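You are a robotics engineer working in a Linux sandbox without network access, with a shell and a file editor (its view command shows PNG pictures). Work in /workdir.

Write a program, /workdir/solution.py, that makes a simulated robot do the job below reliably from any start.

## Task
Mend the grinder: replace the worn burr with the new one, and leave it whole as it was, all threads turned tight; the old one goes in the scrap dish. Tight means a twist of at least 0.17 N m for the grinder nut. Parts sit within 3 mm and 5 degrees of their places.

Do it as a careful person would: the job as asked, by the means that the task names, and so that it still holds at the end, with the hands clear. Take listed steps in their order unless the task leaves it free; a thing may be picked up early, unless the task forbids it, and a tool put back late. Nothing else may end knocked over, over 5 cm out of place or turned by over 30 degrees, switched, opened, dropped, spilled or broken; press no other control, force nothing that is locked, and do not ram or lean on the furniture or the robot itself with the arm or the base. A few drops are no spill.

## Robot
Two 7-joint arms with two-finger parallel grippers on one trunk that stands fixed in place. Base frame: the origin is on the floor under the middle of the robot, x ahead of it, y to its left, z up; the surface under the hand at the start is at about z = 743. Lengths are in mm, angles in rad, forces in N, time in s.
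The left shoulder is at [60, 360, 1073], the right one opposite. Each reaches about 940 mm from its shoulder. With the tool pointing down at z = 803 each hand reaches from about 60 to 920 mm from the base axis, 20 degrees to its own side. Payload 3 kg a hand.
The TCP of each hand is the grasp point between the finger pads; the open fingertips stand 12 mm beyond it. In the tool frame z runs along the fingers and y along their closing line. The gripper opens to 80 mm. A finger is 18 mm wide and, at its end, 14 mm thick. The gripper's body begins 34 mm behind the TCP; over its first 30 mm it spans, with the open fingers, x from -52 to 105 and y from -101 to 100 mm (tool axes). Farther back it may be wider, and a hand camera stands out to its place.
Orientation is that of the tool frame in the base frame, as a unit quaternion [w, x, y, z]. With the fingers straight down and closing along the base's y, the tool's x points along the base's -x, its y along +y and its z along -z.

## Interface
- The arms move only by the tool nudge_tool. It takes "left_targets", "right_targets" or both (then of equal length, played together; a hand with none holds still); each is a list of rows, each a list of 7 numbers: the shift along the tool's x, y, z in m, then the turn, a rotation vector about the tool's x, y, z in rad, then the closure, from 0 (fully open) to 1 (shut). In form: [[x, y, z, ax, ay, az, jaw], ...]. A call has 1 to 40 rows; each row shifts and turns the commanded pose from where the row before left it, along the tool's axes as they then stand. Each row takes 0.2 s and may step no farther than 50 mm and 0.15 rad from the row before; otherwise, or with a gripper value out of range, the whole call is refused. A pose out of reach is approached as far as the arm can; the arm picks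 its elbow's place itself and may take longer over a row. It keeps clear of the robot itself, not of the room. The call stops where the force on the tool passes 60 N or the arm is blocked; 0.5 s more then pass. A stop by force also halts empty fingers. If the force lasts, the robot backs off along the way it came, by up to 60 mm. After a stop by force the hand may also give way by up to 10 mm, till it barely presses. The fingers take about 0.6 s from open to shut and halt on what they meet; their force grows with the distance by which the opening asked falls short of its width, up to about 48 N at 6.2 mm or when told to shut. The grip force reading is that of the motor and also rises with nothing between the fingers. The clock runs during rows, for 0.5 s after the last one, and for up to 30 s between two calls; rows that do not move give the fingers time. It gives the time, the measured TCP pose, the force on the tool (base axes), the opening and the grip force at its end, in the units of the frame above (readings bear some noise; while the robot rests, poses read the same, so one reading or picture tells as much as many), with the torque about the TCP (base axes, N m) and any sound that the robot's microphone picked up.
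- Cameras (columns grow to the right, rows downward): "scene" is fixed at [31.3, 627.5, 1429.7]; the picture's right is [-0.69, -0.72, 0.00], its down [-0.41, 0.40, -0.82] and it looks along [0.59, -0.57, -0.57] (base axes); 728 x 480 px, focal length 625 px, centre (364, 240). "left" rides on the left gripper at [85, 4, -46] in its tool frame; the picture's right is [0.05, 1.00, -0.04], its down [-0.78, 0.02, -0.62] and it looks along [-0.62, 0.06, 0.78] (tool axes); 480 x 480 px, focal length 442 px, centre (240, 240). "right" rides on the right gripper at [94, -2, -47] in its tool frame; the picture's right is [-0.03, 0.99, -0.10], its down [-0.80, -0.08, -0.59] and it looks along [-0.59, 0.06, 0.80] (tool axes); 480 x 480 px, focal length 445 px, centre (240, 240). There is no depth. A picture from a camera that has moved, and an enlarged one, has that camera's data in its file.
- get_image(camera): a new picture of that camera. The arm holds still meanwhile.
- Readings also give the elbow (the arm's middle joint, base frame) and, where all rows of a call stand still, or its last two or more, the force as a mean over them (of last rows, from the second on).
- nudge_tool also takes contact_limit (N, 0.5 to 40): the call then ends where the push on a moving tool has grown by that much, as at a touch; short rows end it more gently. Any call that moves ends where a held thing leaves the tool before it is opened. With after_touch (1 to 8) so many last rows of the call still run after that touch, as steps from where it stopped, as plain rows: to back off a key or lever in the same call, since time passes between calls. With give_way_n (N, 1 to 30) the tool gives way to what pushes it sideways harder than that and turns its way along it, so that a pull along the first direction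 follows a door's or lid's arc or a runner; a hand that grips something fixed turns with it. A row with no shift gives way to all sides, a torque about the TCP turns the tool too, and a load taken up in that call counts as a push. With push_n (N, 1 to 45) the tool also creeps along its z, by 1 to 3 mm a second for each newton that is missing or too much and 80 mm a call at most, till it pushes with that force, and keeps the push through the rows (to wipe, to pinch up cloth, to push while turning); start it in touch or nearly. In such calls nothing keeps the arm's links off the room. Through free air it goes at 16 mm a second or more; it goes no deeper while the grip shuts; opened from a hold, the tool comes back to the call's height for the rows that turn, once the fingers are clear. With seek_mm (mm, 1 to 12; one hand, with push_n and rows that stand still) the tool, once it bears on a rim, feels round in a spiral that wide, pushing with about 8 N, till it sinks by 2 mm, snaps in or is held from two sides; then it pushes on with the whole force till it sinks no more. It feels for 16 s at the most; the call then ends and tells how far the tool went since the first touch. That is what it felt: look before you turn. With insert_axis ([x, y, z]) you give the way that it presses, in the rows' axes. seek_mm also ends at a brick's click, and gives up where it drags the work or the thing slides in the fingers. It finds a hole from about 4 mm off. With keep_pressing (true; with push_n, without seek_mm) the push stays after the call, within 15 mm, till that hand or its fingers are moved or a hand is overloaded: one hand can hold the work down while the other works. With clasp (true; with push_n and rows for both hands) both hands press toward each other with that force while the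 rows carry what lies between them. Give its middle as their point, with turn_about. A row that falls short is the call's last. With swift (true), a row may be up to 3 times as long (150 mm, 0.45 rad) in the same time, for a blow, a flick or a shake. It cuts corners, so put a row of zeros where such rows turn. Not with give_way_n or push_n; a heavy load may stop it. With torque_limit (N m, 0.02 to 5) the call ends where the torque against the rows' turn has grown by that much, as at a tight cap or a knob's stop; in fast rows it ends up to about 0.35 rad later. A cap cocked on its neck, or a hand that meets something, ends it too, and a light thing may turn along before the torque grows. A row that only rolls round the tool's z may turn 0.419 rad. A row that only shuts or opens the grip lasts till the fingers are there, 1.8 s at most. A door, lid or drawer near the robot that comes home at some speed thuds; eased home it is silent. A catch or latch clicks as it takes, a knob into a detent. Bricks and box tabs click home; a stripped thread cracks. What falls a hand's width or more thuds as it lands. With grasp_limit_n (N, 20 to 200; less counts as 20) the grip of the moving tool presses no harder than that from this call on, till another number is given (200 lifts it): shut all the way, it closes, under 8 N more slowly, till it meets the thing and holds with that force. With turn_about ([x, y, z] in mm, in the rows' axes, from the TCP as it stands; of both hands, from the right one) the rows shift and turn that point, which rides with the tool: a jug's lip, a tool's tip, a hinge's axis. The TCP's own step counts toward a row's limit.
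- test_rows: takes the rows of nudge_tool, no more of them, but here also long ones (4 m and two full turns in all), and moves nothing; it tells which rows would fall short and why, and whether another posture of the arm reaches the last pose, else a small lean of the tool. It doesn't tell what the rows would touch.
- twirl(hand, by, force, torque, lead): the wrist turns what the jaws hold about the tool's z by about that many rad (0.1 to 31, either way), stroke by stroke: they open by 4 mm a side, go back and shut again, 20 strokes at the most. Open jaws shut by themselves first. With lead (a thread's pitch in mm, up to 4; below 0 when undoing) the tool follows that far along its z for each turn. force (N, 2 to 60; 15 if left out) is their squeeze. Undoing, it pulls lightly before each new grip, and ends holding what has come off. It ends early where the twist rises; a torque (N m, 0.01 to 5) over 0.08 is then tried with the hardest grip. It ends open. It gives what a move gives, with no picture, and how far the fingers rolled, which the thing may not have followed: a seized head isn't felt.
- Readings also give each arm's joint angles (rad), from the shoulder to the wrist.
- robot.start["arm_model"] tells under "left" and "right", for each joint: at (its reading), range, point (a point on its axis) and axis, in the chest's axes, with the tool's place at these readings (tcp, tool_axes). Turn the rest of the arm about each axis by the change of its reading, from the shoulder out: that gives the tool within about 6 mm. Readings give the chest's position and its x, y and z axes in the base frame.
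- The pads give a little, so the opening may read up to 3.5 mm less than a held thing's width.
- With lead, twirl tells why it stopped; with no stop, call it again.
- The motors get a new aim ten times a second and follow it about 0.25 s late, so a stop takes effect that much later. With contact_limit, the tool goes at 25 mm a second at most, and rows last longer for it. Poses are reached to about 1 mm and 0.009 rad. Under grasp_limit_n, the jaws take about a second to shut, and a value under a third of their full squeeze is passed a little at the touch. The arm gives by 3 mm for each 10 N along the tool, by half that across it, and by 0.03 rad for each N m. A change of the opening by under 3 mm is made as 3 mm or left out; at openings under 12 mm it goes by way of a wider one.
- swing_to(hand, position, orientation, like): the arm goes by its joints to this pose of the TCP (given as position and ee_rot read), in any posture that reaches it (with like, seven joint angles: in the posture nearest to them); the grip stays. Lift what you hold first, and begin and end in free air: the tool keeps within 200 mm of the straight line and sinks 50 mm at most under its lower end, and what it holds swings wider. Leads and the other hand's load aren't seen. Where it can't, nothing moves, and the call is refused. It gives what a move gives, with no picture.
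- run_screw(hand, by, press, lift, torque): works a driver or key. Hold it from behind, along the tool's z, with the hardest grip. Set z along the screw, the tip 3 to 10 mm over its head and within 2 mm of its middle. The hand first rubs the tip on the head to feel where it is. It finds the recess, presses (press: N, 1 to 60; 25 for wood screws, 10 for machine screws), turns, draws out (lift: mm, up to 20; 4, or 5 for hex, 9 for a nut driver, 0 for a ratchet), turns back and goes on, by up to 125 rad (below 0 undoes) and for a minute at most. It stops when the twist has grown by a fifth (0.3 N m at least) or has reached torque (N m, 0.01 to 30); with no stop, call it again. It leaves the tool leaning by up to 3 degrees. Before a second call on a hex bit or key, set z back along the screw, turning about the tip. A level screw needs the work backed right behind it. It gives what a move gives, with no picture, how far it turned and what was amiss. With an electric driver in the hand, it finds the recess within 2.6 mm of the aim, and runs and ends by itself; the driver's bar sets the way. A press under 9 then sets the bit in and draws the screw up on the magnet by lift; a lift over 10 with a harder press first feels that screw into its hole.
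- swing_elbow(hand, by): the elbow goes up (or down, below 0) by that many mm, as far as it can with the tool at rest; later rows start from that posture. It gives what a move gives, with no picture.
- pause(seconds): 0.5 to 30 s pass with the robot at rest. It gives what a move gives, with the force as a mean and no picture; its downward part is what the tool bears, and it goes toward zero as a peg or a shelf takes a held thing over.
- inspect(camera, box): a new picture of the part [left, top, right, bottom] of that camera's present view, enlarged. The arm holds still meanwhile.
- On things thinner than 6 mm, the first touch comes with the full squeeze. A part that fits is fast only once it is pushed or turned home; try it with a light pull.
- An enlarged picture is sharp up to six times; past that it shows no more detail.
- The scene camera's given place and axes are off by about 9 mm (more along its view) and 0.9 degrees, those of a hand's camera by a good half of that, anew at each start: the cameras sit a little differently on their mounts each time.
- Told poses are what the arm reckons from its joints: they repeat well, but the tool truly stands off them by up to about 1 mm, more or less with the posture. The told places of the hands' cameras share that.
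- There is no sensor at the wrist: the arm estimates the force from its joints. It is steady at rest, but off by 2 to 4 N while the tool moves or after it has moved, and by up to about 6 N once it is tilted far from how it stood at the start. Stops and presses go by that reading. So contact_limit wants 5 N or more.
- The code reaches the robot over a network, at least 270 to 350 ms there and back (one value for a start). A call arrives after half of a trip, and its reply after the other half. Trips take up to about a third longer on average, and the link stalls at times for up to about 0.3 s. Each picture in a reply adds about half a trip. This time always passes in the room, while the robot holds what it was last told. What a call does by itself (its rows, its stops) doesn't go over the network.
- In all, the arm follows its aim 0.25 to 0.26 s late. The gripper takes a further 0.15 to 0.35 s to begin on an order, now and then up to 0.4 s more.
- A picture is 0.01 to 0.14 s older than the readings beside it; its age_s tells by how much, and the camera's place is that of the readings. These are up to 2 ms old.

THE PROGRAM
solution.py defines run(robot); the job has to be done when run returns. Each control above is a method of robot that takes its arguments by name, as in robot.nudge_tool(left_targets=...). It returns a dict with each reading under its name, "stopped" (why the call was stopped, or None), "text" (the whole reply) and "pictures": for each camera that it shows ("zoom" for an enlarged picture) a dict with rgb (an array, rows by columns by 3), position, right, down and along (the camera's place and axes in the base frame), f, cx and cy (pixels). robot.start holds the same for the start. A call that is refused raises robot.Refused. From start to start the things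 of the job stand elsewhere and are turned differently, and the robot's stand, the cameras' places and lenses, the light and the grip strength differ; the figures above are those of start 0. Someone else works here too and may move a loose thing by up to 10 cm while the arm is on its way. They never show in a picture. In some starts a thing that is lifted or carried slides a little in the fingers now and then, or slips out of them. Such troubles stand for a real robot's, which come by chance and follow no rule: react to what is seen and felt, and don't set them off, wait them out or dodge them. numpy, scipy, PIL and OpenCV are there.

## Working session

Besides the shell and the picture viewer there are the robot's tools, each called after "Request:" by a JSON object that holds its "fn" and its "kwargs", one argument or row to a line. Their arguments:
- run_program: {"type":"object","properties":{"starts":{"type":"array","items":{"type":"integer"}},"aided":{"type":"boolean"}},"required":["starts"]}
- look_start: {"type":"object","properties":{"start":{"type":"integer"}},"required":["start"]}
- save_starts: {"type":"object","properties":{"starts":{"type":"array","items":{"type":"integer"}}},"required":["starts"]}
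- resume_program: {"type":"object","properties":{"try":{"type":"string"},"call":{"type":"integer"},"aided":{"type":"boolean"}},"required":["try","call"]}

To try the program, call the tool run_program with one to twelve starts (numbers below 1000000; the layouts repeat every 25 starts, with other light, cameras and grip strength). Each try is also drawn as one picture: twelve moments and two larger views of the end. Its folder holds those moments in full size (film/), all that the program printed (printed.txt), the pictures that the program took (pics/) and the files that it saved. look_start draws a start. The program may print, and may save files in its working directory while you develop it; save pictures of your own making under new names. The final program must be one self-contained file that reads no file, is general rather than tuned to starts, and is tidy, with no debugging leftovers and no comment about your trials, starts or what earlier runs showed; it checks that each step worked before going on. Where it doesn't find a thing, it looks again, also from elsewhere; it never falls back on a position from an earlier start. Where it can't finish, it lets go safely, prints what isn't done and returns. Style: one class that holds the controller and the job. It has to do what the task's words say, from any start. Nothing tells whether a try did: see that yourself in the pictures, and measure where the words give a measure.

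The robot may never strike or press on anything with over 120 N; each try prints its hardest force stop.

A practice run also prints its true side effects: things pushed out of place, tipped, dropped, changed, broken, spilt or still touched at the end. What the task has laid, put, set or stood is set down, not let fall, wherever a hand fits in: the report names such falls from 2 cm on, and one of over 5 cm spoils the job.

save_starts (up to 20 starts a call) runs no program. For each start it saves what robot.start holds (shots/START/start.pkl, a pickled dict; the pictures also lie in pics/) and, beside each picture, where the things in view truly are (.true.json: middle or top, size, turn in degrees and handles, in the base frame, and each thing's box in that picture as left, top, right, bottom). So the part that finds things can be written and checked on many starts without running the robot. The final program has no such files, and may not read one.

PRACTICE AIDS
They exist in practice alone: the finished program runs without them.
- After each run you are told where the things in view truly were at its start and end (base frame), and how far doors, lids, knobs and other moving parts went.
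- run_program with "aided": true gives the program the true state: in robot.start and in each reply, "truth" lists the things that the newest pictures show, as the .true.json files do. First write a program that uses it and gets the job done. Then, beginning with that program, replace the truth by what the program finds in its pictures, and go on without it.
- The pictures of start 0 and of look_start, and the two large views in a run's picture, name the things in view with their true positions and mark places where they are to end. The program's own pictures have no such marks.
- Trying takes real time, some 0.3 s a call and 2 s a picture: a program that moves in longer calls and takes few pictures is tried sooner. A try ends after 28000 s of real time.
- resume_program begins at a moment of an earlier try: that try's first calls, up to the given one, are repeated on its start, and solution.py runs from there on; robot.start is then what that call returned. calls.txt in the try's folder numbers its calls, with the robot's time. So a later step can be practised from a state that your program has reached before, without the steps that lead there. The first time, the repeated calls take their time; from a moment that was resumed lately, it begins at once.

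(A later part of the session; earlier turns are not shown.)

```bash
cd /workdir; cat src/30_vision.py src/40_room.py
```

```text
    # ---------------------------------------------------------------- seeing

    def look(self):
        return self.digest(self.robot.get_image(camera='right')['pictures']['right'])

    def digest(self, picture):
        """A view: the hand's pose, and the colours and edges that its camera shows."""
        axes = np.array([picture['right'], picture['down'], picture['along']]).T @ np.linalg.inv(self.mount[1])
        rgb = cv2.GaussianBlur(picture['rgb'].astype(np.float32), (0, 0), 0.9)
        slopes = np.array([cv2.Sobel(rgb, -1, dx, 1 - dx) / 8 for dx in (1, 0)])
        grain = np.percentile(np.sqrt((slopes ** 2).sum((0, 3))), 30)
        slopes /= np.maximum(cv2.GaussianBlur(rgb.mean(2), (0, 0), 8) + 15, 100 * grain)[..., None]
        logs = np.log(cv2.GaussianBlur(rgb, (0, 0), 1) + 4)
        return SimpleNamespace(at=picture['position'] - axes @ self.mount[0], axes=axes, error=np.zeros(3),
                               focal=picture['f'], centre=np.array([picture['cx'], picture['cy']]) - 0.5,
                               size=np.array(rgb.shape[1::-1]), slopes=slopes, gaps=self.edge_gaps(*slopes),
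                               tint=logs[..., :2] - logs[..., 1:])

    @staticmethod
    def edge_gaps(slope_x, slope_y):
        """For each of eight directions, how far each pixel is from an edge that faces that way."""
        xx, xy, yy = (slope_x ** 2).sum(2), (slope_x * slope_y).sum(2), (slope_y ** 2).sum(2)
        angle = np.arctan2(2 * xy, xx - yy) / 2
        strength = 1000 * np.sqrt(xx + yy)
        edges = cv2.Canny((strength * np.cos(angle)).astype(np.int16), (strength * np.sin(angle)).astype(np.int16),
                          22, 40, L2gradient=True) > 0
        return np.array([cv2.distanceTransform(
            (~edges | (np.abs(np.cos(angle - k * np.pi / 8)) < np.cos(21 * DEG))).astype(np.uint8), cv2.DIST_L2, 3)
            for k in range(8)])

    def camera(self, view):
        return view.at - view.error + view.axes @ self.eye_at, view.axes @ self.eye_axes

    def project(self, view, points):
        """The pixels of points, whether they are in the picture, and their depths."""
        eye, axes = self.camera(view)
        rays = (points - eye) @ axes
        depth = np.maximum(rays[..., 2], 1e-3)
        pixels = rays[..., :2] * (view.focal / depth)[..., None] + view.centre
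        return pixels, ((pixels > 2) & (pixels < view.size - 3)).all(-1), depth

    def part(self, kind, base, axis=UP):
        return SimpleNamespace(kind=kind, shape=SHAPES[kind], base=np.array(base, float), axis=np.array(axis, float))

    def middle(self, part):
        return part.base + part.axis * self.scale * part.shape.height / 2

    def distance_to(self, part, points):
        """How far points are outside a part; reliable up to 10 mm."""
        offsets = (points - part.base) / self.scale
        along = offsets @ part.axis
        out = np.sqrt(np.maximum((offsets ** 2).sum(-1) - along ** 2, 0))
        field = part.shape.field
        return field[np.clip(4 * along + 40.5, 0, field.shape[0] - 1).astype(int),
                     np.clip(4 * out + 0.5, 0, field.shape[1] - 1).astype(int)]

    def contour(self, part, eye):
        """Points on a part's sharp corners and silhouette as seen from the eye, and directions across them."""
        frame = frame_around(part.axis)
        eye = frame.T @ (eye - part.base) / self.scale
        rings = part.shape.rings
        outward = compass(rings[:, 2])
        points = outward * rings[:, :1] + UP * rings[:, 1:2]
        sight = np.c_[outward @ eye - rings[:, 0], eye[2] - rings[:, 1]]
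        before, after = (sight * rings[:, 4:6]).sum(1) > 0, (sight * rings[:, 6:8]).sum(1) > 0
        shown = np.where(rings[:, 3] > 0, before | after, before != after)
        points, across = [points[shown]], [np.cross(points - eye, np.cross(UP, outward))[shown]]
        radius, height, flat, steep = part.shape.slices[part.shape.slices[:, 2] > 0.05].T
        cosine = (radius * flat - steep * (eye[2] - height)) / (flat * np.hypot(*eye[:2]) + 1e-9)
        grazed = np.abs(cosine) < 1
        for side in (1, -1):
            outward = compass(np.arctan2(eye[1], eye[0]) + side * np.arccos(cosine[grazed]))
            points.append(outward * radius[grazed, None] + UP * height[grazed, None])
            across.append(outward * flat[grazed, None] + UP * steep[grazed, None])
        return part.base + self.scale * np.concatenate(points) @ frame.T, np.concatenate(across) @ frame.T

    def outline(self, view, parts, screens=()):
        """The contour points that no part or screen hides, their normals in the picture, and whose they are."""
        eye, axes = self.camera(view)
        contours = [self.contour(part, eye) for part in parts]
        points, across = (np.concatenate(column) for column in zip(*contours))
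        owner = np.repeat(np.arange(len(parts)), [len(contour[0]) for contour in contours])
        rays = points[:, None] + unit(eye - points)[:, None] * np.r_[1, 2:20:2, 20:190:4][:, None]
        free = np.all([self.distance_to(part, rays).min(1) > -0.45 for part in (*parts, *screens)], 0)
        return points[free], unit((across[free] @ axes)[:, :2]), owner[free]

    @staticmethod
    def nearest_edges(view, pixels, normals, reach):
        """How far along its normal each pixel is from a fitting edge, and whether there is one within reach."""
        steps = np.arange(-reach - 1, reach + 1.01, 0.5)
        probes = (pixels[:, None] + steps[:, None] * normals[:, None]).astype(np.float32)
        slope_x, slope_y = (cv2.remap(slope, probes, None, cv2.INTER_LINEAR) for slope in view.slopes)
        x, y = normals.T[..., None, None]
        sheer = np.linalg.norm(slope_x * x + slope_y * y, axis=2)
        askew = np.linalg.norm(slope_y * x - slope_x * y, axis=2)[:, 2:-2]
        inner = sheer[:, 2:-2]
        peaks = (inner >= sheer[:, 1:-3]) & (inner > sheer[:, 3:-1]) & (inner > 0.025) & (askew < 0.45 * inner)
        merit = peaks * np.sqrt(np.minimum(inner, 0.2)) * np.exp(-0.5 * (steps[2:-2] / (0.6 * reach)) ** 2)
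        rows, best = np.arange(len(pixels)), merit.argmax(1) + 2
        before, top, after = sheer[rows, best - 2], sheer[rows, best], sheer[rows, best + 2]
        fraction = np.clip(0.5 * (before - after) / np.minimum(before - 2 * top + after, -1e-6), -0.5, 0.5)
        return steps[best] + fraction, peaks.any(1)

    def agreement(self, view, parts, screens=()):
        """The share of the parts' outline that lies on edges in the picture."""
        points, normals, _ = self.outline(view, parts, screens)
        pixels, inside, depth = self.project(view, points)
        if inside.sum() < 20:
            return 0.
        reach = max(1, round(1.2 * view.focal / np.median(depth)) / 2)
        misses, found = self.nearest_edges(view, pixels[inside], normals[inside], reach)
        return (1 - 0.3 * np.abs(misses[found]) / reach).sum() / max(inside.sum(), 0.5 * len(inside))

    def sweep(self, view, parts, shifts):
        """Try the parts at many shifts: the best match with the picture, and its shift."""
        points, normals, _ = self.outline(view, parts)
        chosen = np.linspace(0, len(points) - 1, 90).astype(int)
        facing = np.round(np.arctan2(normals[chosen, 1], normals[chosen, 0]) * 8 / np.pi).astype(int) % 8
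        pixels, inside, depth = self.project(view, points[chosen] + shifts[:, None])
        x, y = np.moveaxis(np.clip(pixels + 0.5, 0, view.size - 1).astype(int), -1, 0)
        slack = 1.5 + 3 * view.focal / depth
        along, athwart = (np.maximum(0, 1 - view.gaps[way, y, x] / slack) for way in (facing, (facing + 4) % 8))
        matches = ((along - 0.4 * athwart) * inside).mean(1)
        return matches.max(), shifts[matches.argmax()]

    def fit(self, views, parts, reaches, shift=(10, 10, 0), play=(0, 0, 0), tilt=0, calibrate=False, screens=()):
        """Move the parts till their outlines lie on the edges in the views. shift (all together), play and
        tilt (each by itself) say how far they may be off. Calibrating also frees their size and the camera."""
        spread = np.concatenate([shift, np.array([0.04, 6, 6, 6, 0.015, 0.015, 0.015]) * calibrate,
                                 *[np.r_[play, [tilt] * 3] * (part.kind != 'foot') for part in parts]]) + 1e-7
        total = np.zeros(len(spread))
        for reach in reaches:
            units = np.r_[spread, np.full(3 * len(views), 0.15 * reach)]
            system, pull = np.eye(len(units)), -np.concatenate([total] + [view.error for view in views]) / units
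            for number, view in enumerate(views):
                rates, misses = self.misfit(view, parts, reach, screens)
                rates = np.c_[rates, np.kron(np.eye(len(views))[number], rates[:, :3])] * units
                weights = 1 / (reach ** 2 + 16 * misses ** 2)
                system += rates.T * weights @ rates
                pull += rates.T @ (weights * misses)
            change, errors = np.split(np.linalg.solve(system, pull) * units, [len(spread)])
            total += change
            self.adjust(parts, change)
            for view, error in zip(views, errors.reshape(-1, 3)):
                view.error = view.error + error

    def misfit(self, view, parts, reach, screens):
        """How fast outline points move with each unknown of a fit, and how many pixels they are off their edges."""
        points, normals, owner = self.outline(view, parts, screens)
        pixels, used, depth = self.project(view, points)
        misses = np.zeros(len(points))
        if used.any():
            misses[used], used[used.copy()] = self.nearest_edges(view, pixels[used], normals[used], reach)
        eye, axes = self.camera(view)
        rates = np.c_[view.focal * normals, -(normals * (pixels - view.centre)).sum(1)] @ axes.T / depth[:, None]
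        columns = [rates, (rates * (points - parts[0].base)).sum(1, keepdims=True),
                   -rates @ view.axes, -np.cross(points - eye, rates) @ view.axes]
        for number, part in enumerate(parts):
            columns.append(np.c_[rates, np.cross(points - self.middle(part), rates)] * (owner == number)[:, None])
        return np.hstack(columns)[used], misses[used]

    def adjust(self, parts, change):
        origin = parts[0].base
        self.scale *= 1 + change[3]
        self.eye_at, self.eye_axes = self.eye_at + change[4:7], rotation(change[7:10]) @ self.eye_axes
        for part, own in zip(parts, change[10:10 + 6 * len(parts)].reshape(-1, 6)):
            part.base = part.base + change[:3] + change[3] * (part.base - origin) + own[:3]
            middle = self.middle(part)
            part.axis = rotation(own[3:]) @ part.axis
            part.base = part.base + middle - self.middle(part)

    # ---------------------------------------------------------------- the map of the room

    def unfold(self, view, image, height=0):
        """An image laid on the map at a height over the table, and the cells that it shows past the fingers."""
        pixels, shown, _ = self.project(view, np.dstack([MAP, np.full(MAP.shape[:2], self.table + height)]))
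        tips = self.project(view, view.at + np.array([[16, -36, 16], [16, 36, 16]]) @ view.axes.T)[0]
        shown &= (pixels[..., 1] < tips[:, 1].min()) | ((pixels[..., 0] > tips[0, 0]) & (pixels[..., 0] < tips[1, 0]))
        return cv2.remap(image, pixels.astype(np.float32), None, cv2.INTER_LINEAR), shown

    def map_table(self, views):
        """The table is the largest stretch without edges; the leaflets lean on the wall at its far side."""
        seen, rough = np.zeros((2, *MAP.shape[:2]), bool)
        for view in views:
            gaps, shown = self.unfold(view, view.gaps.min(0))
            seen |= shown
            rough |= shown & (gaps < 3)
        patches = ndimage.label(rough)[0]
        rough &= np.bincount(patches.ravel())[patches] * CELL ** 2 > 400
        bare = inset(~largest(inset(seen & ~rough) > 12)) < 15
        offsets = MAP - MAP[bare].mean(0)
        normals = compass(np.arange(-44, 44.1, 0.5) * DEG)[:, :2]
        border = offsets[rough & (inset(~bare) < 4)] @ normals.T
        votes = np.array([np.histogram(column, np.arange(0, 700, 6))[0] for column in border.T])
        best, step = np.unravel_index(votes.argmax(), votes.shape)
        beyond, sideways = offsets @ normals[best] - 6 * step - 3, offsets @ (normals[best, ::-1] * (-1, 1))
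        self.top = ((beyond < 5) & (beyond > np.percentile(beyond[bare], 0.5) - 6)
                    & (sideways < sideways[bare].max() + 4) & (sideways > sideways[bare].min() - 100))
        self.ground = np.clip(1.5 * beyond, 0, 290).astype(np.float32)
        self.table_tint = np.median(np.concatenate(
            [tint[shown & bare] for tint, shown in (self.unfold(view, view.tint) for view in views)]), 0)

    def spot_dishes(self, views):
        """Note the place of each dish that the views show whole: the scrap dish is red, the other one green."""
        found = []
        seen, red, green = np.zeros((3, *MAP.shape[:2]), bool)
        for view in views:
            tint, shown = self.unfold(view, view.tint - self.table_tint.astype(np.float32), DISH_RIM)
            seen |= shown
            red |= shown & (tint[..., 0] > 0.3) & (tint[..., 1] < 0.45 * tint[..., 0])
            green |= shown & (tint[..., 0] < -0.08) & (tint[..., 1] - tint[..., 0] > 0.25)
        for name, colour in (('scrap dish', red), ('spares dish', green)):
            patch = largest(inset(ndimage.binary_fill_holes(inset(~(colour & (inset(~self.top) < 40))) < 3)) > 9)
            patch = inset(~patch) < 7
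            if patch.any() and inset(seen)[patch].min() > 4:
                middle, sides, angle = cv2.minAreaRect(MAP[patch].astype(np.float32))
                if 80 < min(sides) and max(sides) < 130:
                    self.dishes[name] = SimpleNamespace(middle=np.array([*middle, self.table]),
                                                        half=np.array(sides) / 2, angle=angle * DEG)
                    found.append(name)
        return found

    def skin(self, part):
        return part.base + self.scale * part.shape.skin @ frame_around(part.axis).T

    @staticmethod
    def depth_in(dish, points):
        """How far inside a dish's outline points lie."""
        sides = compass(dish.angle + np.array([0, 90 * DEG]))[:, :2]
        return (dish.half - np.abs((points[..., :2] - dish.middle[:2]) @ sides.T)).min(-1)

    def floor_under(self, point):
        return self.table + DISH_FLOOR * any(self.depth_in(dish, point) > 0 for dish in self.dishes.values())

    def heights(self, margin, without=(), hand='right'):
        """How high things stand over the table on each cell of the map, widened by a margin."""
        heights = self.ground.copy()
        for dish in self.dishes.values():
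            depth = self.depth_in(dish, MAP)
            heights[depth > 0] = DISH_RIM
            heights[depth > 6] = DISH_FLOOR
        clouds = [self.skin(part) for name, part in self.things.items() if name not in without]
        if self.steadying is not None and hand == 'right':
            clouds.append(hand_points(self.steadying, FULL_OPENING))
        for points in clouds:
            np.maximum.at(heights, cells(points), points[:, 2] - self.table)
        return cv2.dilate(heights, cv2.getStructuringElement(cv2.MORPH_ELLIPSE, (2 * (margin // CELL) + 1,) * 2))

    def clearance(self, points, heights):
        return (points[:, 2] - self.table - heights[cells(points)]).min()

    def route(self, stops, hand):
        """Poses, a row apart, that lead through the stops and over whatever stands in the way."""
        load = self.held if hand == 'right' else None
        heights = self.heights(16, hand=hand)
        path = [self.here(hand)]
        for stop in stops:
            change = stop - path[-1]
            count = np.ceil(max(np.linalg.norm(change[:3]) / 10, np.hypot(*change[3:]) / 0.05, 1))
            path += list(np.linspace(path[-1], stop, int(count) + 1)[1:])
        path = np.array(path)
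        needed = path[:, 2].copy()
        for i, between in enumerate(path):
            points = hand_points(between, load.width if load else FULL_OPENING)
            if load:
                points = np.r_[points, self.skin(self.carried(between))[::5]]
            needed[i] += max(0, 28 - self.clearance(points, heights))
        places = np.arange(len(path))
        lifted = path.copy()
        lifted[:, 2] = (needed - 16 * np.abs(places - places[:, None])).max(1)
        path = np.r_[path[:1], lifted, path[-1:]]
        change = np.diff(path, axis=0)
        among_things = path[1:, 2] < self.table + 130
        times = np.r_[0, np.cumsum(np.max([np.linalg.norm(change[:, :3], axis=1) / (130 if load else 190),
                                           np.hypot(change[:, 3], change[:, 4]) / 0.62,
                                           -change[:, 2] * among_things / 70], 0) + 1e-6)]
        moments = np.linspace(0, times[-1], int(times[-1] / ROW_TIME) + 2)[1:]
        return np.stack([np.interp(moments, times, column) for column in path.T], 1)

    def travel(self, goal, hand='right', then=()):
        """Go to a pose in free air, provided that the poses to be taken from there are in reach too."""
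        start = self.here(hand)
        bearing, distance = self.from_shoulder(hand, goal)
        easy = np.r_[(goal[:3] - compass(bearing) * (distance - 500))[:2], max(start[2], goal[2])]
        for stops in ([goal], [pose(easy, *start[3:]), pose(easy, *goal[3:]), goal]):
            path = self.route(stops, hand)
            if self.in_reach([*path[::len(path) // 24 + 2], goal, *then], hand):
                self.go(*path, hand=hand)
                return True
        return False

    def headings(self, point, dip, step=15):
        """The headings in which the right arm can hold its hand at a point without winding itself up."""
        low, high = (np.interp(dip, [46 * DEG, 90 * DEG], ends) for ends in ([30, 90], [325, 350]))
        return self.from_shoulder('right', point)[0] + np.arange(low, high + 1, step) * DEG

    def strain(self, hand_pose, hand='right'):
        """How awkward a pose is for the arm: wound up, stretched or cramped."""
        bearing, _ = self.from_shoulder(hand, hand_pose)
        wound = SIDE[hand] * (hand_pose[3] - bearing) / DEG - np.interp(hand_pose[4] / DEG, [35, 90], [60, 180])
        wrist = backed(hand_pose, 207)
        stretch = np.hypot(self.from_shoulder(hand, wrist)[1], wrist[2] - self.state['chest position'][2])
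        return abs(wound) / 60 + max(0, (stretch - 710) / 45) ** 2 + max(0, (400 - stretch) / 45) ** 2
```

```bash
cd /workdir; cat src/50_finding.py
```

```text
    # ---------------------------------------------------------------- finding things

    def view_pose(self, target, distance, turn, dip):
        heading = self.from_shoulder('right', target)[0] + turn * DEG
        eye = distance * self.eye_axes[:, 2] + self.eye_at
        return pose(target - tool_axes(heading, dip * DEG) @ eye, heading, dip * DEG)

    def look_at(self, target, distance, turns=(180,), dips=(60, 70, 80, 90)):
        """Look at a point from the first of the given sides that the arm reaches with ease."""
        poses = [self.view_pose(target, distance, turn, dip) for turn in turns for dip in dips]
        for view_pose in sorted(poses, key=lambda view_pose: max(self.strain(view_pose), 3)):
            if self.travel(view_pose):
                return self.look()
        return None

    def survey(self, places):
        for place in places:
            view = self.look_at(np.array([*place, self.table]), 490)
            if view:
                yield view

    def whole_grinder(self, base):
        return [self.part(kind, base + UP * SEAT[kind] * self.scale) for kind in ('foot', 'barrel', 'head', 'nut')]

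    def tiles(self, view, size):
        """The middles of the squares of the table in which a view shows anything at all."""
        gaps, shown = self.unfold(view, view.gaps.min(0))
        busy = (inset(~(shown & (gaps < 2) & self.top)) < 0.6 * size)[::size // CELL, ::size // CELL]
        return [np.array([*place, self.table]) for place in MAP[::size // CELL, ::size // CELL][busy]]

    def tint_of(self, view, part):
        pixels, inside, _ = self.project(view, self.skin(part))
        x, y = pixels[inside].astype(int).T
        return np.median(view.tint[y, x], 0) - self.table_tint if inside.any() else np.full(2, np.inf)

    def has_colour(self, view, name, part):
        low, high = TINTS[name]
        tint = self.tint_of(view, part)
        return low < tint.min() and tint.max() < high

    def glimpse(self, view, build):
        """Search a whole view for the parts that build puts at a place: likely finds, with their agreement."""
        matches = [(*self.sweep(view, build(tile), square(44, 4)), tile) for tile in self.tiles(view, 80)]
        finds = []
        for _, shift, tile in sorted(matches, key=lambda match: -match[0])[:5]:
            parts = build(tile + shift)
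            self.fit([view], parts, [4, 3, 2, 2])
            finds.append((self.agreement(view, parts), parts))
        return finds

    def calibrate(self, base, far_views):
        """Look at the grinder from several sides. That gives its place and size, the height of the table,
        and how the camera truly sits on the hand."""
        parts, views = self.whole_grinder(base), []
        for height, distance, turns, dips in ((90, 340, (180,), (90,)), (125, 190, (345,), (90,)),
                                              (125, 190, (230,), (90,)), (125, 190, (115,), (90,)),
                                              (90, 245, (60, 45), (8, 25))):
            view = self.look_at(parts[0].base + UP * height, distance, turns, dips)
            if view:
                match, view.error = self.sweep(view, parts, square(44, 2))
                if match < 0.4:
                    return False
                views.append(view)
        near = len(views)
        for view in far_views:
            match, error = self.sweep(view, parts, square(30, 2))
            if match > 0.55:
                views.append(SimpleNamespace(**{**vars(view), 'error': error}))
        self.fit(views, parts, [16, 14, 12, 10, 8, 6, 5, 4, 3, 3, 2, 2, 2],
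                 shift=(15, 15, 10), play=(0.5, 0.5, 0.3), calibrate=True)
        if near < 4 or any(self.agreement(view, parts) < 0.5 or np.abs(view.error).max() > 2 for view in views[:near]):
            (self.eye_at, self.eye_axes), self.scale = self.mount, 1.
            return False
        self.table = parts[0].base[2]
        self.things = {part.kind: part for part in parts}
        self.things['worn burr'] = self.part('burr', parts[0].base + UP * SEAT['burr'] * self.scale)
        return True

    def get_bearings(self):
        """Find the table, the grinder and the dishes."""
        for places in (SURVEY, WIDER_SURVEY + SURVEY, SURVEY[::-1] + WIDER_SURVEY):
            views = list(self.survey(places))
            self.map_table(views)
            finds = [(agreement, parts) for view in views for agreement, parts in self.glimpse(view, self.whole_grinder)
                     if self.has_colour(view, 'barrel', parts[1]) and inset(~self.top)[cells(parts[0].base)] < 20]
            if finds:
                parts = max(finds, key=lambda find: find[0])[1]
                self.things = {part.kind: part for part in parts}
                if self.calibrate(parts[0].base, views):
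                    self.map_table(views)
                    self.spot_dishes(views)
                    return
        raise RuntimeError('the grinder was not found')

    def seat_error(self, part):
        """How far a part is from its place in the grinder: sideways and upward."""
        offset = part.base - self.things['foot'].base
        return np.hypot(*offset[:2]), offset[2] - SEAT[part.kind] * self.scale

    def on_shaft(self, part):
        return np.linalg.norm((self.middle(part) - self.things['foot'].base)[:2]) < 14

    def seated(self, part):
        sideways, upward = self.seat_error(part)
        return sideways < 3.5 and abs(upward) < 3 and part.axis[2] > np.cos(5 * DEG)

    def stack(self):
        return [part for part in self.things.values() if self.on_shaft(part)]

    def spot(self, view, parts, radius=30, **freedom):
        """Find parts in a view near where they are thought to be, and note their place."""
        trial = [self.part(part.kind, part.base, part.axis) for part in parts]
        screens = [self.carried(self.here())] if self.held else []
        shift = self.sweep(view, trial, square(radius, 2))[1]
        for part in trial:
            part.base += shift
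        self.fit([view], trial, [6, 4, 3, 2, 2], screens=screens, **freedom)
        if self.agreement(view, trial, screens) < 0.5:
            return False
        for part, found in zip(parts, trial):
            part.base, part.axis = found.base, found.axis
        return True

    def view_of(self, part):
        """A near view of a part: from where the hand is, if that will do."""
        at, axes = self.measured('right')
        sight = (self.middle(part) - at) @ axes - self.eye_at
        distance = 230 + 0.5 * part.shape.height
        if np.linalg.norm(sight) < distance + 40 and unit(sight) @ self.eye_axes[:, 2] > np.cos(16 * DEG):
            return self.look()
        turn = np.clip((self.here()[3] - self.from_shoulder('right', part.base)[0]) / DEG, 100, 260)
        return self.look_at(self.middle(part), distance, (turn, 180), (85, 95)) or self.look()

    def find_stack(self):
        """Find the foot and what is on its shaft."""
        foot, stack = self.things['foot'], self.stack()
        if self.spot(self.view_of(foot), stack, 60, play=(0.7, 0.7, 0.3)):
            return

        def build(base):
            return [self.part(part.kind, part.base - foot.base + base, part.axis) for part in stack]

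        for view in self.survey([foot.base[:2]] + SURVEY):
            agreement, found = max(self.glimpse(view, build), key=lambda find: find[0], default=(0, None))
            if agreement > 0.5:
                for part, place in zip(stack, found):
                    part.base = place.base
                if self.spot(self.view_of(foot), stack, play=(0.7, 0.7, 0.3)):
                    return
        raise RuntimeError('the grinder no longer stands in view')

    def find_dish(self, name):
        if name in self.dishes:
            view = self.look_at(self.dishes[name].middle, 340, (100, 60, 180))
            if view and name in self.spot_dishes([view]):
                return
        for view in self.survey(SURVEY[::-1] + WIDER_SURVEY):
            if name in self.spot_dishes([view]):
                return
        raise RuntimeError(f'the {name} was not found')

    def resting(self, kind, place, axis):
        """A part that rests on the table or in a dish, with its middle over a place."""
        part = self.part(kind, place, axis)
        part.base[:2] += (place - self.middle(part))[:2]
        part.base[2] += self.floor_under(place) - self.skin(part)[:, 2].min()
        return part

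    def guesses(self, name, view, places, radius):
        """The likeliest ways in which a part rests near one of the places or on the shaft, best first."""
        kind, foot = name.split()[-1], self.things['foot']
        others = list(self.things.values())
        trials = []
        for place in places:
            shifts = square(radius, 3)
            for other in others:
                shifts = shifts[np.linalg.norm((place + shifts - self.middle(other))[:, :2], axis=1) > 25]
            for axis in [UP, -UP, *compass(np.arange(0, 360, 20) * DEG)] if len(shifts) else []:
                match, shift = self.sweep(view, [self.resting(kind, place, axis)], shifts)
                trials.append((match, self.resting(kind, place + shift, axis)))
        parts = [part for _, part in sorted(trials, key=lambda trial: -trial[0])[:12]]
        for axis in (UP, -UP):
            part = self.resting(kind, foot.base, axis)
            lifts = np.arange(SEAT[kind], 164, 2.)[:, None, None] * UP * self.scale
            part.base += self.sweep(view, [part], (lifts + square(6, 2)).reshape(-1, 3))[1]
            parts.append(part)
        rated = []
        for part in parts:
            self.fit([view], [part], [5, 4, 3, 2, 2], shift=(10, 10, 1), tilt=0.15, screens=others)
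            if self.has_colour(view, name, part):
                rated.append((self.agreement(view, [part], others), part))
        return sorted(rated, key=lambda guess: -guess[0])

    def confirm(self, name, guess):
        """Look at a guess closely from two sides, and note how the part lies if it is there."""
        middle, others = self.middle(guess), list(self.things.values())
        distance = 170 + guess.shape.height
        views = [self.look_at(middle, distance, (turn,), (85, 95)) for turn in (120, 240)]
        views = [view for view in views if view]
        rated = []
        for view in views:
            for _, part in self.guesses(name, view, [middle], 24)[:4]:
                for trial in (part, self.part(part.kind, 2 * self.middle(part) - part.base, -part.axis)):
                    self.fit(views, [trial], [12, 9, 6, 4, 3, 2, 2], shift=(10, 10, 5), tilt=0.2, screens=others)
                    rated.append((np.mean([self.agreement(view, [trial], others) for view in views]), trial))
        agreement, part = max(rated, key=lambda trial: trial[0], default=(0, None))
        if agreement > 0.55:
            self.spot_dishes(views)
            self.things[name] = part
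            del self.lost[name]
        return name in self.things

    def hunt(self, name):
        """Search for a part that is not where it was thought to be: there first, then all over the table."""
        for view in self.survey([self.lost[name][:2]] + SURVEY + WIDER_SURVEY):
            self.spot_dishes([view])
            tried = []
            for agreement, guess in self.guesses(name, view, self.tiles(view, 90), 48):
                middle = self.middle(guess)
                if agreement > 0.55 and len(tried) < 2 and all(np.linalg.norm(middle - old) > 30 for old in tried):
                    if self.confirm(name, guess):
                        return
                    tried.append(middle)
        raise RuntimeError(f'the {name} was not found')

    def find(self, name):
        """Look where a part is now."""
        if name in self.things:
            part = self.things[name]
            view = self.view_of(part)
            if self.on_shaft(part):
                others = [other for other in self.stack() if other is not part]
                seen = (self.spot(view, self.stack(), play=(0.7, 0.7, 1.5))
                        and self.agreement(view, [part], others) > 0.45)
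            else:
                self.spot_dishes([view])
                seen = self.spot(view, [part])
            if not seen:
                self.lost[name] = self.middle(self.things.pop(name))
        if name in self.lost:
            self.find_stack()
            self.hunt(name)
        return self.things[name]
```

```bash
cd /workdir; cat src/60_handling.py
```

```text
    # ---------------------------------------------------------------- handling parts

    def carried(self, hand_pose):
        """Where the held part would be with the hand at a pose."""
        axes = tool_axes(*hand_pose[3:])
        return self.part(self.held.kind, hand_pose[:3] + axes @ self.held.base, axes @ self.held.axis)

    def check_hold(self):
        if 'left the tool' in (self.state['stopped'] or '') or self.state['right_opening'] < 0.6 * self.held.width:
            name, self.held = self.held.name, None
            self.lost[name] = self.measured('right')[0]
            raise LookupError(f'the {name} slipped out of the fingers')

    def width(self, part):
        return 2 * part.shape.radius * self.scale

    @staticmethod
    def rest_cost(name, lean):
        """How bad it is to let a part go at a lean: upright is best, and on its side is half way there."""
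        lean = np.arccos(np.cos(lean)) / DEG
        rests = {0: 0, 90: 5, 180: 0 if name == 'worn burr' else 10}
        nearest = min(rests, key=lambda rest: abs(rest - lean))
        return rests[nearest] + (abs(lean - nearest) / 13) ** 2

    def grasps(self, name, dips, without=()):
        """Poses in which the fingers fit round a part, each with a cost."""
        part = self.things[name]
        near, far = (self.heights(margin, (name, *without)) for margin in (4, 14))
        on_end = abs(part.axis[2]) > np.cos(15 * DEG)
        slack = {'burr': 12, 'nut': 4}.get(part.kind, 8) if on_end else 8
        levels = [GRASP[part.kind]] + [80] * (part.kind == 'barrel' and len(dips) > 1)
        skin = self.skin(part)
        for level in levels:
            point = part.base + part.axis * self.scale * (level if part.axis[2] > -0.5 else part.shape.height - level)
            for dip in dips:
                headings = self.headings(point, dip)
                if not on_end:
                    along = np.arctan2(part.axis[1], part.axis[0]) + np.pi * np.arange(-1, 4)
                    headings = along[(along > headings[0]) & (along < headings[-1])]
                for heading in headings:
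                    grasp = pose(point, heading, dip)
                    way_in = [hand_points(backed(grasp, back), self.width(part) + 12) for back in (0, 7, 15, 40, 75)]
                    lift = max(0, 2.5 - self.clearance(np.concatenate(way_in), near))
                    palm = way_in[0][2 * len(FINGER):] + UP * lift
                    if lift <= slack and self.distance_to(part, palm).min() > 1.5:
                        grasp[2] += lift
                        crowded = self.clearance(palm, far) < 3
                        yield self.strain(grasp) + 0.25 * lift + crowded, grasp

    def pick(self, name, dips, cost=lambda grasp: 0):
        """Take hold of a part in the best way that fits. Tells whether there was one."""
        part = self.things[name]
        options = sorted(((own + cost(grasp), grasp) for own, grasp in self.grasps(name, dips)), key=lambda o: o[0])
        self.opening['right'] = min(self.width(part) + 12, FULL_OPENING)
        for _, grasp in options[:6]:
            if self.travel(backed(grasp), then=[grasp]):
                self.close_on(name, grasp)
                return True
        return False

    def close_on(self, name, grasp):
        """From just before a grasp: look once more, go in and shut the fingers."""
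        part = self.things[name]
        before = self.middle(part)
        if self.on_shaft(part):
            seen = self.spot(self.look(), self.stack(), 16, play=(0.7, 0.7, 0))
        else:
            seen = self.spot(self.look(), [part], 16)
        moved = self.middle(part) - before
        if not seen or np.linalg.norm(moved) > 6:
            raise LookupError(f'the {name} is not where it was')
        grasp = shifted(grasp, moved)
        self.go(backed(grasp, 22 + part.shape.radius), speed=60)
        if self.creep(grasp) > 2 and self.creep(grasp) > 3:
            raise LookupError(f'the hand met something on its way to the {name}')
        width = self.grip(0)
        if not 0.7 * self.width(part) < width < self.width(part) + 4:
            raise LookupError(f'the fingers missed the {name}')
        at, axes = self.measured('right')
        base, axis = (part.base - at) @ axes, part.axis @ axes
        self.held = SimpleNamespace(name=name, kind=part.kind, width=width,
                                    base=base * (1, 0, 1), axis=unit(axis * (1, 0, 1)))
        del self.things[name]

    def let_go(self, part):
        """Open the fingers, note where the part should have come to rest, and draw back."""
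        name, self.held = self.held.name, None
        self.things[name] = part
        self.grip(self.width(part) + 12)
        self.go(backed(self.here()), speed=70)

    def over_shaft(self, height, heading, dip):
        """The pose that has the middle of the held part's underside on the shaft's axis, at a height."""
        return pose(self.things['foot'].base + UP * height - tool_axes(heading, dip) @ self.held.base, heading, dip)

    def shaft_top(self):
        return SHAPES['foot'].height * self.scale

    def lift_off(self):
        """Draw the held part straight up, till it is well clear of the shaft."""
        start = self.here()
        rise = self.table + self.shaft_top() + 28 - self.skin(self.carried(start))[:, 2].min()
        self.go(shifted(start, UP * max(rise, 0)), speed=60)

    def free_spots(self):
        """Places on the bare table where a part is in nobody's way, each with a cost."""
        foot = self.things['foot'].base
        edge, room = inset(self.top), inset(self.heights(2) <= self.ground + 4)
        offsets = MAP - foot[:2]
        behind, beside = offsets @ -compass(self.lane)[:2], np.abs(offsets @ compass(self.lane + 90 * DEG)[:2])
        tall = self.held.kind == 'barrel'
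        in_lane = (behind > 0) & (behind < (400 if tall else 230)) & (beside < (170 if tall else 150))
        reach = self.from_shoulder('right', MAP)[1]
        cost = (np.linalg.norm(MAP - self.here()[:2], axis=2) / 150 + np.maximum(0, 140 - edge) / 30
                + np.maximum(0, 115 - room) / 30 + np.maximum(0, np.abs(reach - 560) - 120) / 25 + 8 * in_lane
                + 4 * (behind < 40) + 4 * (np.linalg.norm(offsets, axis=2) < 180))
        cost[(edge < 55) | (room < 55)] = np.inf
        cost, places = cost[::15, ::15].ravel(), MAP[::15, ::15].reshape(-1, 2)
        return [(cost[i], np.array([*places[i], self.table])) for i in np.argsort(cost)[:10] if np.isfinite(cost[i])]

    def releases(self, spots):
        """Poses from which the held part can be set down on one of the spots, each with a cost."""
        near, far = self.heights(4), self.heights(14)
        start, name = self.here(), self.held.name
        leans = {dip: np.arccos(np.clip(self.carried(pose(UP, 0, dip)).axis[2], -1, 1)) for dip in [start[4], *ALL_DIPS]}
        for dip in sorted(leans, key=lambda dip: self.rest_cost(name, leans[dip]))[:8]:
            for spot_cost, spot in spots:
                for heading in self.headings(spot, dip, 20):
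                    release = pose(spot, heading, dip)
                    part = self.carried(release)
                    release[:3] += self.resting(part.kind, spot, part.axis).base - part.base
                    points = hand_points(release, self.width(part) + 12)
                    way_out = np.r_[points, points + backed(release)[:3] - release[:3]]
                    drop = max(0, 2 - self.clearance(way_out, near))
                    if drop < 10:
                        release[2] += drop
                        awkward = part.axis @ compass(self.from_shoulder('right', spot)[0] + 45 * DEG) > 0.6
                        yield (spot_cost + self.rest_cost(name, leans[dip]) + self.strain(release) + 0.4 * drop
                               + 2 * (self.clearance(way_out + UP * drop, far) < 1) + 4 * awkward
                               + abs(heading - start[3]) / 4), release

    def set_down(self, spots):
        """Carry the held part to the best of the spots and lower it till it rests there."""
        for _, release in sorted(self.releases(spots), key=lambda option: option[0])[:8]:
            if self.travel(shifted(release, UP * 28), then=[release]):
                if self.creep(shifted(release, -UP * 2), limit=7) > 6:
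                    self.creep(shifted(release, -UP * 2), limit=7)
                part = self.carried(self.here())
                axis = unit(part.axis * (UP if abs(part.axis[2]) > 0.7 else 1 - UP))
                return self.let_go(self.resting(part.kind, self.middle(part), axis))
        raise LookupError(f'there is no room to set the {self.held.name} down')

    def hover(self, heading):
        """Bring the held part over the shaft, upright."""
        dip = self.here()[4]
        seat = self.over_shaft(SEAT[self.held.kind] * self.scale, heading, SHAFT_DIP[self.held.kind])
        if not self.travel(self.over_shaft(self.shaft_top() + 28, heading, dip), then=[seat]):
            raise LookupError('the shaft is out of reach')
        if dip > 80 * DEG and not self.spot(self.look(), self.stack(), 16, play=(0.7, 0.7, 0)):
            raise LookupError('the grinder is not where it was')

    def slide_on(self):
        """Lower the held part down the shaft into its place, feeling round where it catches."""
        kind = self.held.kind
        foot = self.things['foot'].base
        heading = self.from_shoulder('right', foot)[0] + np.pi if kind == 'head' else self.side_heading()
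        self.hover(heading)
        dip, seat, top = self.here()[4], SEAT[kind] * self.scale, self.shaft_top()
        self.feel_down(self.over_shaft(top - 25, heading, dip), 5, 1.8 if kind == 'head' else 5)
        if kind != 'head':
            self.creep(self.over_shaft(seat + 40, heading, SHAFT_DIP[kind]), limit=12)
        part = self.carried(self.here())
        sag = part.base[2] - self.skin(part)[:, 2].min()
        self.feel_down(self.over_shaft(seat + sag - 2.5, heading, SHAFT_DIP[kind]), 6, 1.8, must=False)
        self.let_go(self.part(kind, self.things['foot'].base + UP * seat))

    def feel_down(self, goal, enough, spread, must=True):
        """Lower the hand to a goal; where the load catches on the way, lift it a little and try beside."""
        for offset in [0 * UP, *spread * compass(goal[3] + np.array([0, 180, 90, 270]) * DEG), 0 * UP]:
            aim = shifted(goal, offset)
            if offset.any() or self.state['stopped']:
                self.go(shifted(self.here(), UP * 3), np.r_[aim[:2], self.here()[2] + 3, aim[3:]], speed=25)
            if self.creep(aim, limit=8) < enough:
                return
        if must:
            raise LookupError(f'the {self.held.name} does not go onto the shaft')

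    def side_heading(self):
        """The heading in which the right hand best gets at the bottom of the shaft."""
        foot = self.things['foot'].base
        heights = self.heights(8, [name for name, part in self.things.items() if self.on_shaft(part)])

        def cost(heading):
            low = pose(foot + UP * 36, heading, SHAFT_DIP['burr'])
            points = np.concatenate([hand_points(backed(low, back), FULL_OPENING) for back in (0, 40, BACK_OFF)])
            return self.strain(low) + max(0, 4 - self.clearance(points, heights))

        return min(self.headings(foot, SHAFT_DIP['burr'], 5), key=cost)
```

```bash
cd /workdir; cat src/70_nut.py src/80_job.py src/99_run.py; cat dev/tail.py dev/build.sh dev/lg.py dev/sub.py
```

```text
    # ---------------------------------------------------------------- the nut

    def steady(self):
        """Take the barrel's waist with the left hand and press the grinder onto the table."""
        barrel = self.things['barrel']
        waist = barrel.base + UP * GRASP['barrel'] * self.scale
        aside = self.view_pose(waist, 300, 60, 40)
        if not self.travel(aside) or not self.spot(self.look(), self.stack(), 16, play=(0.7, 0.7, 0)):
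            raise LookupError('the grinder is not where it was')
        heights = self.heights(8, [name for name, part in self.things.items() if self.on_shaft(part)], 'left')

        def cost(hold):
            points = np.concatenate([hand_points(backed(hold, back), FULL_OPENING) for back in (0, 30, 60, 90)])
            return self.strain(hold, 'left') + max(0, 10 - self.clearance(points, heights)) + 10 * hold[4]

        bearing = self.from_shoulder('left', waist)[0]
        holds = [pose(waist, bearing - turn * DEG, dip * DEG) for turn in range(30, 111, 8) for dip in (3, 8)]
        self.opening['left'] = FULL_OPENING
        for hold in sorted(holds, key=cost)[:6]:
            if self.travel(backed(hold, 90), 'left', then=[hold]):
                break
        else:
            raise RuntimeError('the left hand cannot reach the grinder')
        self.steadying = backed(hold, 90)
        if not self.spot(self.look(), self.stack(), 6, play=(0.7, 0.7, 0)):
            raise LookupError('the grinder is not where it was')
        hold[:2] = barrel.base[:2]
        self.steadying = hold
        self.go(backed(hold, 50), hand='left', speed=60)
        if self.creep(hold, hand='left') > 3 and self.creep(hold, hand='left') > 3:
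            raise LookupError('the left hand met something on its way to the barrel')
        if self.grip(0, 'left') < 0.6 * self.width(barrel):
            raise LookupError('the left hand missed the barrel')
        idle = self.state['left_ft_force'][2]
        for _ in range(6):
            missing = 24 - (self.state['left_ft_force'][2] - idle)
            if missing < 3:
                break
            self.nudge('left', self.rows('left', [shifted(self.here('left'), -UP * min(0.3 * missing, 3))], 2, 0.05))

    def stop_steadying(self):
        if self.steadying is not None:
            self.nudge('left', self.rows('left', [np.r_[self.here('left')[:2], self.steadying[2:]]], 3, 0.05))
            self.grip(FULL_OPENING, 'left')
            self.go(backed(self.here('left'), 90), hand='left', speed=70)
            self.steadying = None
            self.travel(LEFT_REST, 'left')

    def roll(self, angle, opening, sink=0., rows=4):
        """Rows that turn the right hand about its own axis; a positive angle tightens."""
        return [[0., 0., round(sink / rows / 1000, 4), 0., 0., round(angle / rows, 4), 1 - opening / FULL_OPENING]] * rows

    def new_grip(self, heading, height):
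        """Rows that open the fingers, turn them to a heading at a height, and shut them on the nut again."""
        start, loose = self.here(), 2 * SHAPES['nut'].radius * self.scale + 10
        return (self.roll(0, loose, rows=1) + self.roll(start[3] - heading, loose, start[2] - height)
                + self.roll(0, 0, rows=1))

    def nut_comes_up(self):
        """After a light pull: whether the hand has risen with the nut, and does so on a longer pull too."""
        if self.aim['right'][0][2] - self.measured('right')[0][2] > 1.5:
            return False
        self.nudge('right', self.roll(0, 0, -4, 2))
        return self.aim['right'][0][2] - self.measured('right')[0][2] < 2

    def unscrew(self):
        """Undo the nut stroke by stroke, till it comes up with the fingers."""
        self.steady()
        nut = self.things['nut']
        first = self.steadying[3] + 2 * np.pi - STROKE / 2
        grasp = pose(nut.base + UP * (GRASP['nut'] + 0.5), first)
        self.opening['right'] = self.width(nut) + 12
        if not self.travel(backed(grasp), then=[grasp]):
            raise RuntimeError('the right hand cannot reach the nut')
        self.close_on('nut', grasp)
        hold, self.held, self.things['nut'] = self.held, None, nut
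        rise = PITCH * self.scale * STROKE / (2 * np.pi)
        rows = []
        for stroke in range(1, 60):
            if self.nudge('right', rows + self.roll(-STROKE, 0, -rise) + self.roll(0, 0, -3, 1)):
                raise LookupError(f"undoing the nut was stopped: {self.state['stopped']}")
            if self.state['right_opening'] < 0.6 * hold.width:
                raise LookupError('the fingers missed the nut')
            if self.nut_comes_up():
                self.held = hold
                del self.things['nut']
                return
            nut.base[2] += rise
            rows = self.new_grip(first, grasp[2] + stroke * rise)
        raise LookupError('the nut does not come off')

    def screw_on(self):
        """Set the held nut on the shaft, run it down and turn it tight."""
        first = self.steadying[3] + 2 * np.pi + STROKE / 2
        self.hover(first)
        width, foot = self.held.width, self.things['foot'].base
        lowest = self.things['head'].base[2] + SHAPES['head'].height * self.scale + GRASP['nut']
        height = foot[2] + self.shaft_top() - 1 + GRASP['nut']
        self.creep(pose([*foot[:2], height + 20], first))
        for _ in range(2):
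            if self.creep(pose([*foot[:2], height - 5], first), limit=8, speed=15) < 8:
                break
        self.nudge('right', self.roll(0, 0, 2.5, 1) + self.roll(STROKE, 0))
        self.held = None
        nut = self.things['nut'] = self.part('nut', [*foot[:2], height - GRASP['nut']])
        self.tighten(first, height, lowest, width)

    def tighten(self, first, height, lowest, width):
        sink = PITCH * self.scale * STROKE / (2 * np.pi)
        for stroke in range(60):
            height = max(lowest, height - sink)
            self.things['nut'].base[2] = height - GRASP['nut']
            self.nudge('right', self.new_grip(first, height))
            if self.state['right_opening'] < 0.6 * width:
                raise LookupError('the nut is not on the shaft')
            idle = self.state['right_ft_torque'][2]
            press = self.roll(0, 0, 2.5, 1) if stroke < 5 else []
            if press:
                self.nudge('right', press + self.roll(STROKE, 0, sink))
            else:
                self.nudge('right', self.roll(STROKE, 0, sink, 5), torque_limit=TIGHT)
            if idle - self.state['right_ft_torque'][2] > TIGHT:
                self.tight = True
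                break
        self.grip(width + 12)
        self.go(backed(self.here()), speed=70)

    # ---------------------------------------------------------------- the job

    def upright(self, part):
        return part.axis[2] > np.cos(6 * DEG)

    def take_off(self, name):
        """Take a part off the shaft."""
        part = self.things[name]
        if name == 'nut':
            self.unscrew()
        elif not self.pick(name, [SHAFT_DIP[part.kind]]):
            raise LookupError(f'the hand does not get at the {name}')
        self.lift_off()

    def take_up(self, name):
        """Take a loose part so that it can be set down as nearly upright as may be."""
        part = self.things[name]
        dips = ALL_DIPS[ALL_DIPS > (0 if name == 'barrel' else 30 * DEG)]

        def cost(grasp):
            lean = np.arctan2(part.axis @ compass(grasp[3]), part.axis[2])
            return min(self.rest_cost(name, lean + dip - grasp[4]) for dip in dips)

        if not self.pick(name, ALL_DIPS, cost):
            raise LookupError(f'the hand does not get at the {name}')

    def lay_aside(self, name):
        if self.on_shaft(self.find(name)):
            self.take_off(name)
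            self.set_down(self.free_spots())
            self.stop_steadying()
            return False
        return True

    def scrap(self, name):
        self.find_dish('scrap dish')
        part = self.find(name)
        dish = self.dishes['scrap dish']
        if self.depth_in(dish, self.middle(part)) > 20:
            return True
        if self.on_shaft(part):
            self.take_off(name)
        else:
            self.take_up(name)
        self.set_down([(0, dish.middle)])
        return False

    def put_on(self, name):
        if name in self.things and not self.on_shaft(self.things[name]):
            self.find_stack()
        part = self.find(name)
        if self.on_shaft(part):
            if self.seated(part):
                return True
            self.take_off(name)
            self.set_down(self.free_spots())
            return False
        if name == 'nut' and self.upright(part):
            self.steady()
        dips = BURR_DIPS if part.kind == 'burr' else [SHAFT_DIP[part.kind]]
        if not self.upright(part) or not self.pick(name, dips, lambda grasp: 4 * grasp[4]):
            self.stop_steadying()
            self.take_up(name)
            self.set_down(self.free_spots())
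        elif name == 'nut':
            self.screw_on()
            self.stop_steadying()
        else:
            self.slide_on()
        return False

    def recover(self):
        """After a miss: put down what is held, and draw both hands back."""
        if self.held:
            if self.on_shaft(self.carried(self.here())):
                self.lift_off()
            self.set_down(self.free_spots())
        else:
            self.grip(max(self.state['right_opening'] + 12, 40))
            if self.here()[2] < self.table + 200:
                self.creep(backed(self.here(), 45), limit=20)
        self.stop_steadying()

    def persist(self, step, name):
        """Repeat a step till looking shows that it is done."""
        for _ in range(12):
            try:
                if step(name):
                    return
            except LookupError as miss:
                print(f'Trying again: {miss}.')
                self.recover()
        raise RuntimeError('it did not work in several tries')

    def mend(self):
        steps = [(self.lay_aside, 'nut'), (self.lay_aside, 'head'), (self.lay_aside, 'barrel'),
                 (self.scrap, 'worn burr'), (self.put_on, 'new burr'),
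                 (self.put_on, 'barrel'), (self.put_on, 'head'), (self.put_on, 'nut')]
        self.go(LEFT_REST, hand='left')
        self.get_bearings()
        self.lane = self.side_heading()
        self.lost['new burr'] = self.dishes['spares dish'].middle
        for step, name in steps:
            self.persist(step, name)


def run(robot):
    GrinderMender(robot).mend()

# ======================================================================= development hooks
import pickle, time, traceback, sys, copy
TRUE = {'foot': 'grinder foot', 'barrel': 'grinder barrel', 'head': 'grinder head', 'nut': 'grinder nut', 'worn burr': 'worn burr', 'new burr': 'burr'}
np.set_printoptions(suppress=True, linewidth=250, precision=1, floatmode='fixed')
class Spy:
    def __init__(s, robot): s._r = robot; s.start = robot.start; s.Refused = robot.Refused; s.n = 0; s.m = None; s.T = {}; s.t = 0; s.take(robot.start)
    def take(s, r):
        s.t = r.get('time_s', s.t)
        for t in r.get('truth') or []:
            o = s.T.get(t['name']); s.T[t['name']] = t
            if s.m and o and 'centre' in t and 'leaf' not in t['name'] and (np.abs(np.subtract(o['centre'], t['centre'])).max() > 1.5 or abs(o['tilt'] - t['tilt']) > 2):
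                s.m.log('    TRUE', t['name'], t['centre'], 'tilt', t['tilt'], 'yaw', t['yaw'])
    def __getattr__(s, name):
        def call(**kw):
            r = getattr(s._r, name)(**kw); s.n += 1; s.take(r); return r
        return call
class Dev(GrinderMender):
    def __init__(s, robot):
        s.f = open('log.txt', 'w'); spy = Spy(robot); super().__init__(spy); spy.m = s; s.saves = {}
    def log(s, *a): print(f'#{s.robot.n} {s.robot.t:.0f}s', *a, file=s.f, flush=True)
    def nudge(s, h, rows, **o):
        who = [f.name for f in traceback.extract_stack()[-5:-1] if f.name != 'wrap']
        try: return super().nudge(h, rows, **o)
        finally:
            r = s.state; p = s.measured(h)[0]
            extra = [l[:150] for l in r['text'].split('\n') if not l.startswith(('left_', 'right_', 'time_s', 'chest')) and l != r['stopped'] and 'joints allow' not in l]
            s.log('      .', '>'.join(who[-2:]), h[0], len(rows), p - UP * s.table, (s.here(h)[3:] / DEG).round().astype(int), 'e', p - s.aim[h][0], 'F', np.array(r[h + '_ft_force']), 'Tz', r[h + '_ft_torque'][2], 'op', r[h + '_opening'], 'J', np.array(r[h + '_joint angles']), 'STOP ' + r['stopped'][:90] if r['stopped'] else '', *extra)
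    def err(s, name):
        t = s.robot.T.get(TRUE[name]); p = s.things.get(name)
        if p is None: return f'{name}: none'
        return f"{name} {s.middle(p)} tilt {np.degrees(np.arccos(np.clip(p.axis[2],-1,1))):.0f}" + (f" err {s.middle(p) - t['centre']} truetilt {t['tilt']}" if t else '')
    def agreement(s, *a):
        s.last = super().agreement(*a); return s.last
    def spot(s, view, parts, *a, **k):
        ok = super().spot(view, parts, *a, **k)
        s.log('    spot', ok, round(s.last, 2), ' | '.join(s.err(n) for n, p in s.things.items() if any(p is q for q in (parts[0], parts[-1])))); return ok
    def in_reach(s, path, hand='right'):
        ok = super().in_reach(path, hand)
        if not ok: s.log('    not in reach', hand, path[-1][:3], path[-1][3:] / DEG)
        return ok
    def snapshot(s):
        s.saves[s.robot.n] = copy.deepcopy({k: v for k, v in vars(s).items() if k not in ('robot', 'f', 'saves', 'state')})
def hook(name):
    fn = getattr(GrinderMender, name)
    def wrap(s, *a, **k):
        label = [x for x in a if isinstance(x, str)]
        if name in ('lay_aside', 'scrap', 'put_on'): s.snapshot(); s.log('==', name, *label)
        try: r = fn(s, *a, **k)
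        except Exception as e: s.log('  !!', name, *label, repr(e)); raise
        s.log('  ', name, *label, '->', s.err(label[0]) if name in ('find', 'confirm') else r if isinstance(r, (bool, list)) else ''); return r
    setattr(Dev, name, wrap)
for _n in 'lay_aside scrap put_on calibrate find confirm hunt pick set_down slide_on steady unscrew screw_on recover spot_dishes find_stack'.split(): hook(_n)
def run(robot):
    m = Dev(robot); t0 = time.time()
    try:
        if 'RESUME' in globals(): RESUME(m)
        else: m.mend()
    except Exception: m.log(traceback.format_exc()); print(traceback.format_exc()[-600:])
    finally:
        m.log('END scale', m.scale, 'table', m.table, 'eye', m.eye_at - m.mount[0], 'real', time.time() - t0); m.snapshot()
        pickle.dump(dict(saves=m.saves, start=robot.start), open('state.pkl', 'wb'))
#!/bin/sh
cd /workdir
if [ "$1" = final ]; then cat src/[0-9]*.py > solution.py; else cat src/[0-8]*.py dev/tail.py $1 > solution.py; fi
python -m py_compile solution.py && wc -l solution.py
import sys,re
# lg.py run [from to] [-v]: log digest
a=[x for x in sys.argv[1:] if x[0]!='-']; lo,hi=(int(a[1]),int(a[2])) if len(a)>1 else (0,1e9)
for l in open(f'/workdir/runs/{a[0]}/log.txt'):
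    m=re.match(r'#(\d+)',l)
    if m and not lo<=int(m[1])<=hi: continue
    if ' . ' in l and '-v' not in sys.argv and 'STOP' not in l and 'heard' not in l: continue
    if 'spot_dishes' in l: continue
    l=re.sub(r'(?<=\d)\.0\b','',re.sub(r'\[ +','[',re.sub(r' +',' ',l.rstrip())))
    if '-j' not in sys.argv: l=re.sub(r' J \[.*?\]','',l)
    print(l.replace('stopped in ','').replace('the force on the tool changed by as much as was asked','force').replace('grinder ','').replace(' (right hand)','')[:210])
def sub(p,a,b):
    import glob
    p=glob.glob(f'/workdir/src/{p}*.py')[0] if isinstance(p,str) and p[:2].isdigit() else p
    s=open(p).read(); assert s.count(a)==1,(p,s.count(a),a); open(p,'w').write(s.replace(a,b))
def method(name,new):
    """replace a whole method of the class (with decorator) by new text"""
    import glob,re
    for p in glob.glob('/workdir/src/*.py'):
        s=open(p).read(); m=re.search(r'^(    @staticmethod\n)?    def '+name+r'\(.*?(?=^    def |^    @|^    # ---|\Z)',s,re.S|re.M)
        if m: open(p,'w').write(s[:m.start()]+(new.strip('\n')+'\n\n' if new.strip() else '')+s[m.end():]); return
    raise KeyError(name)
```

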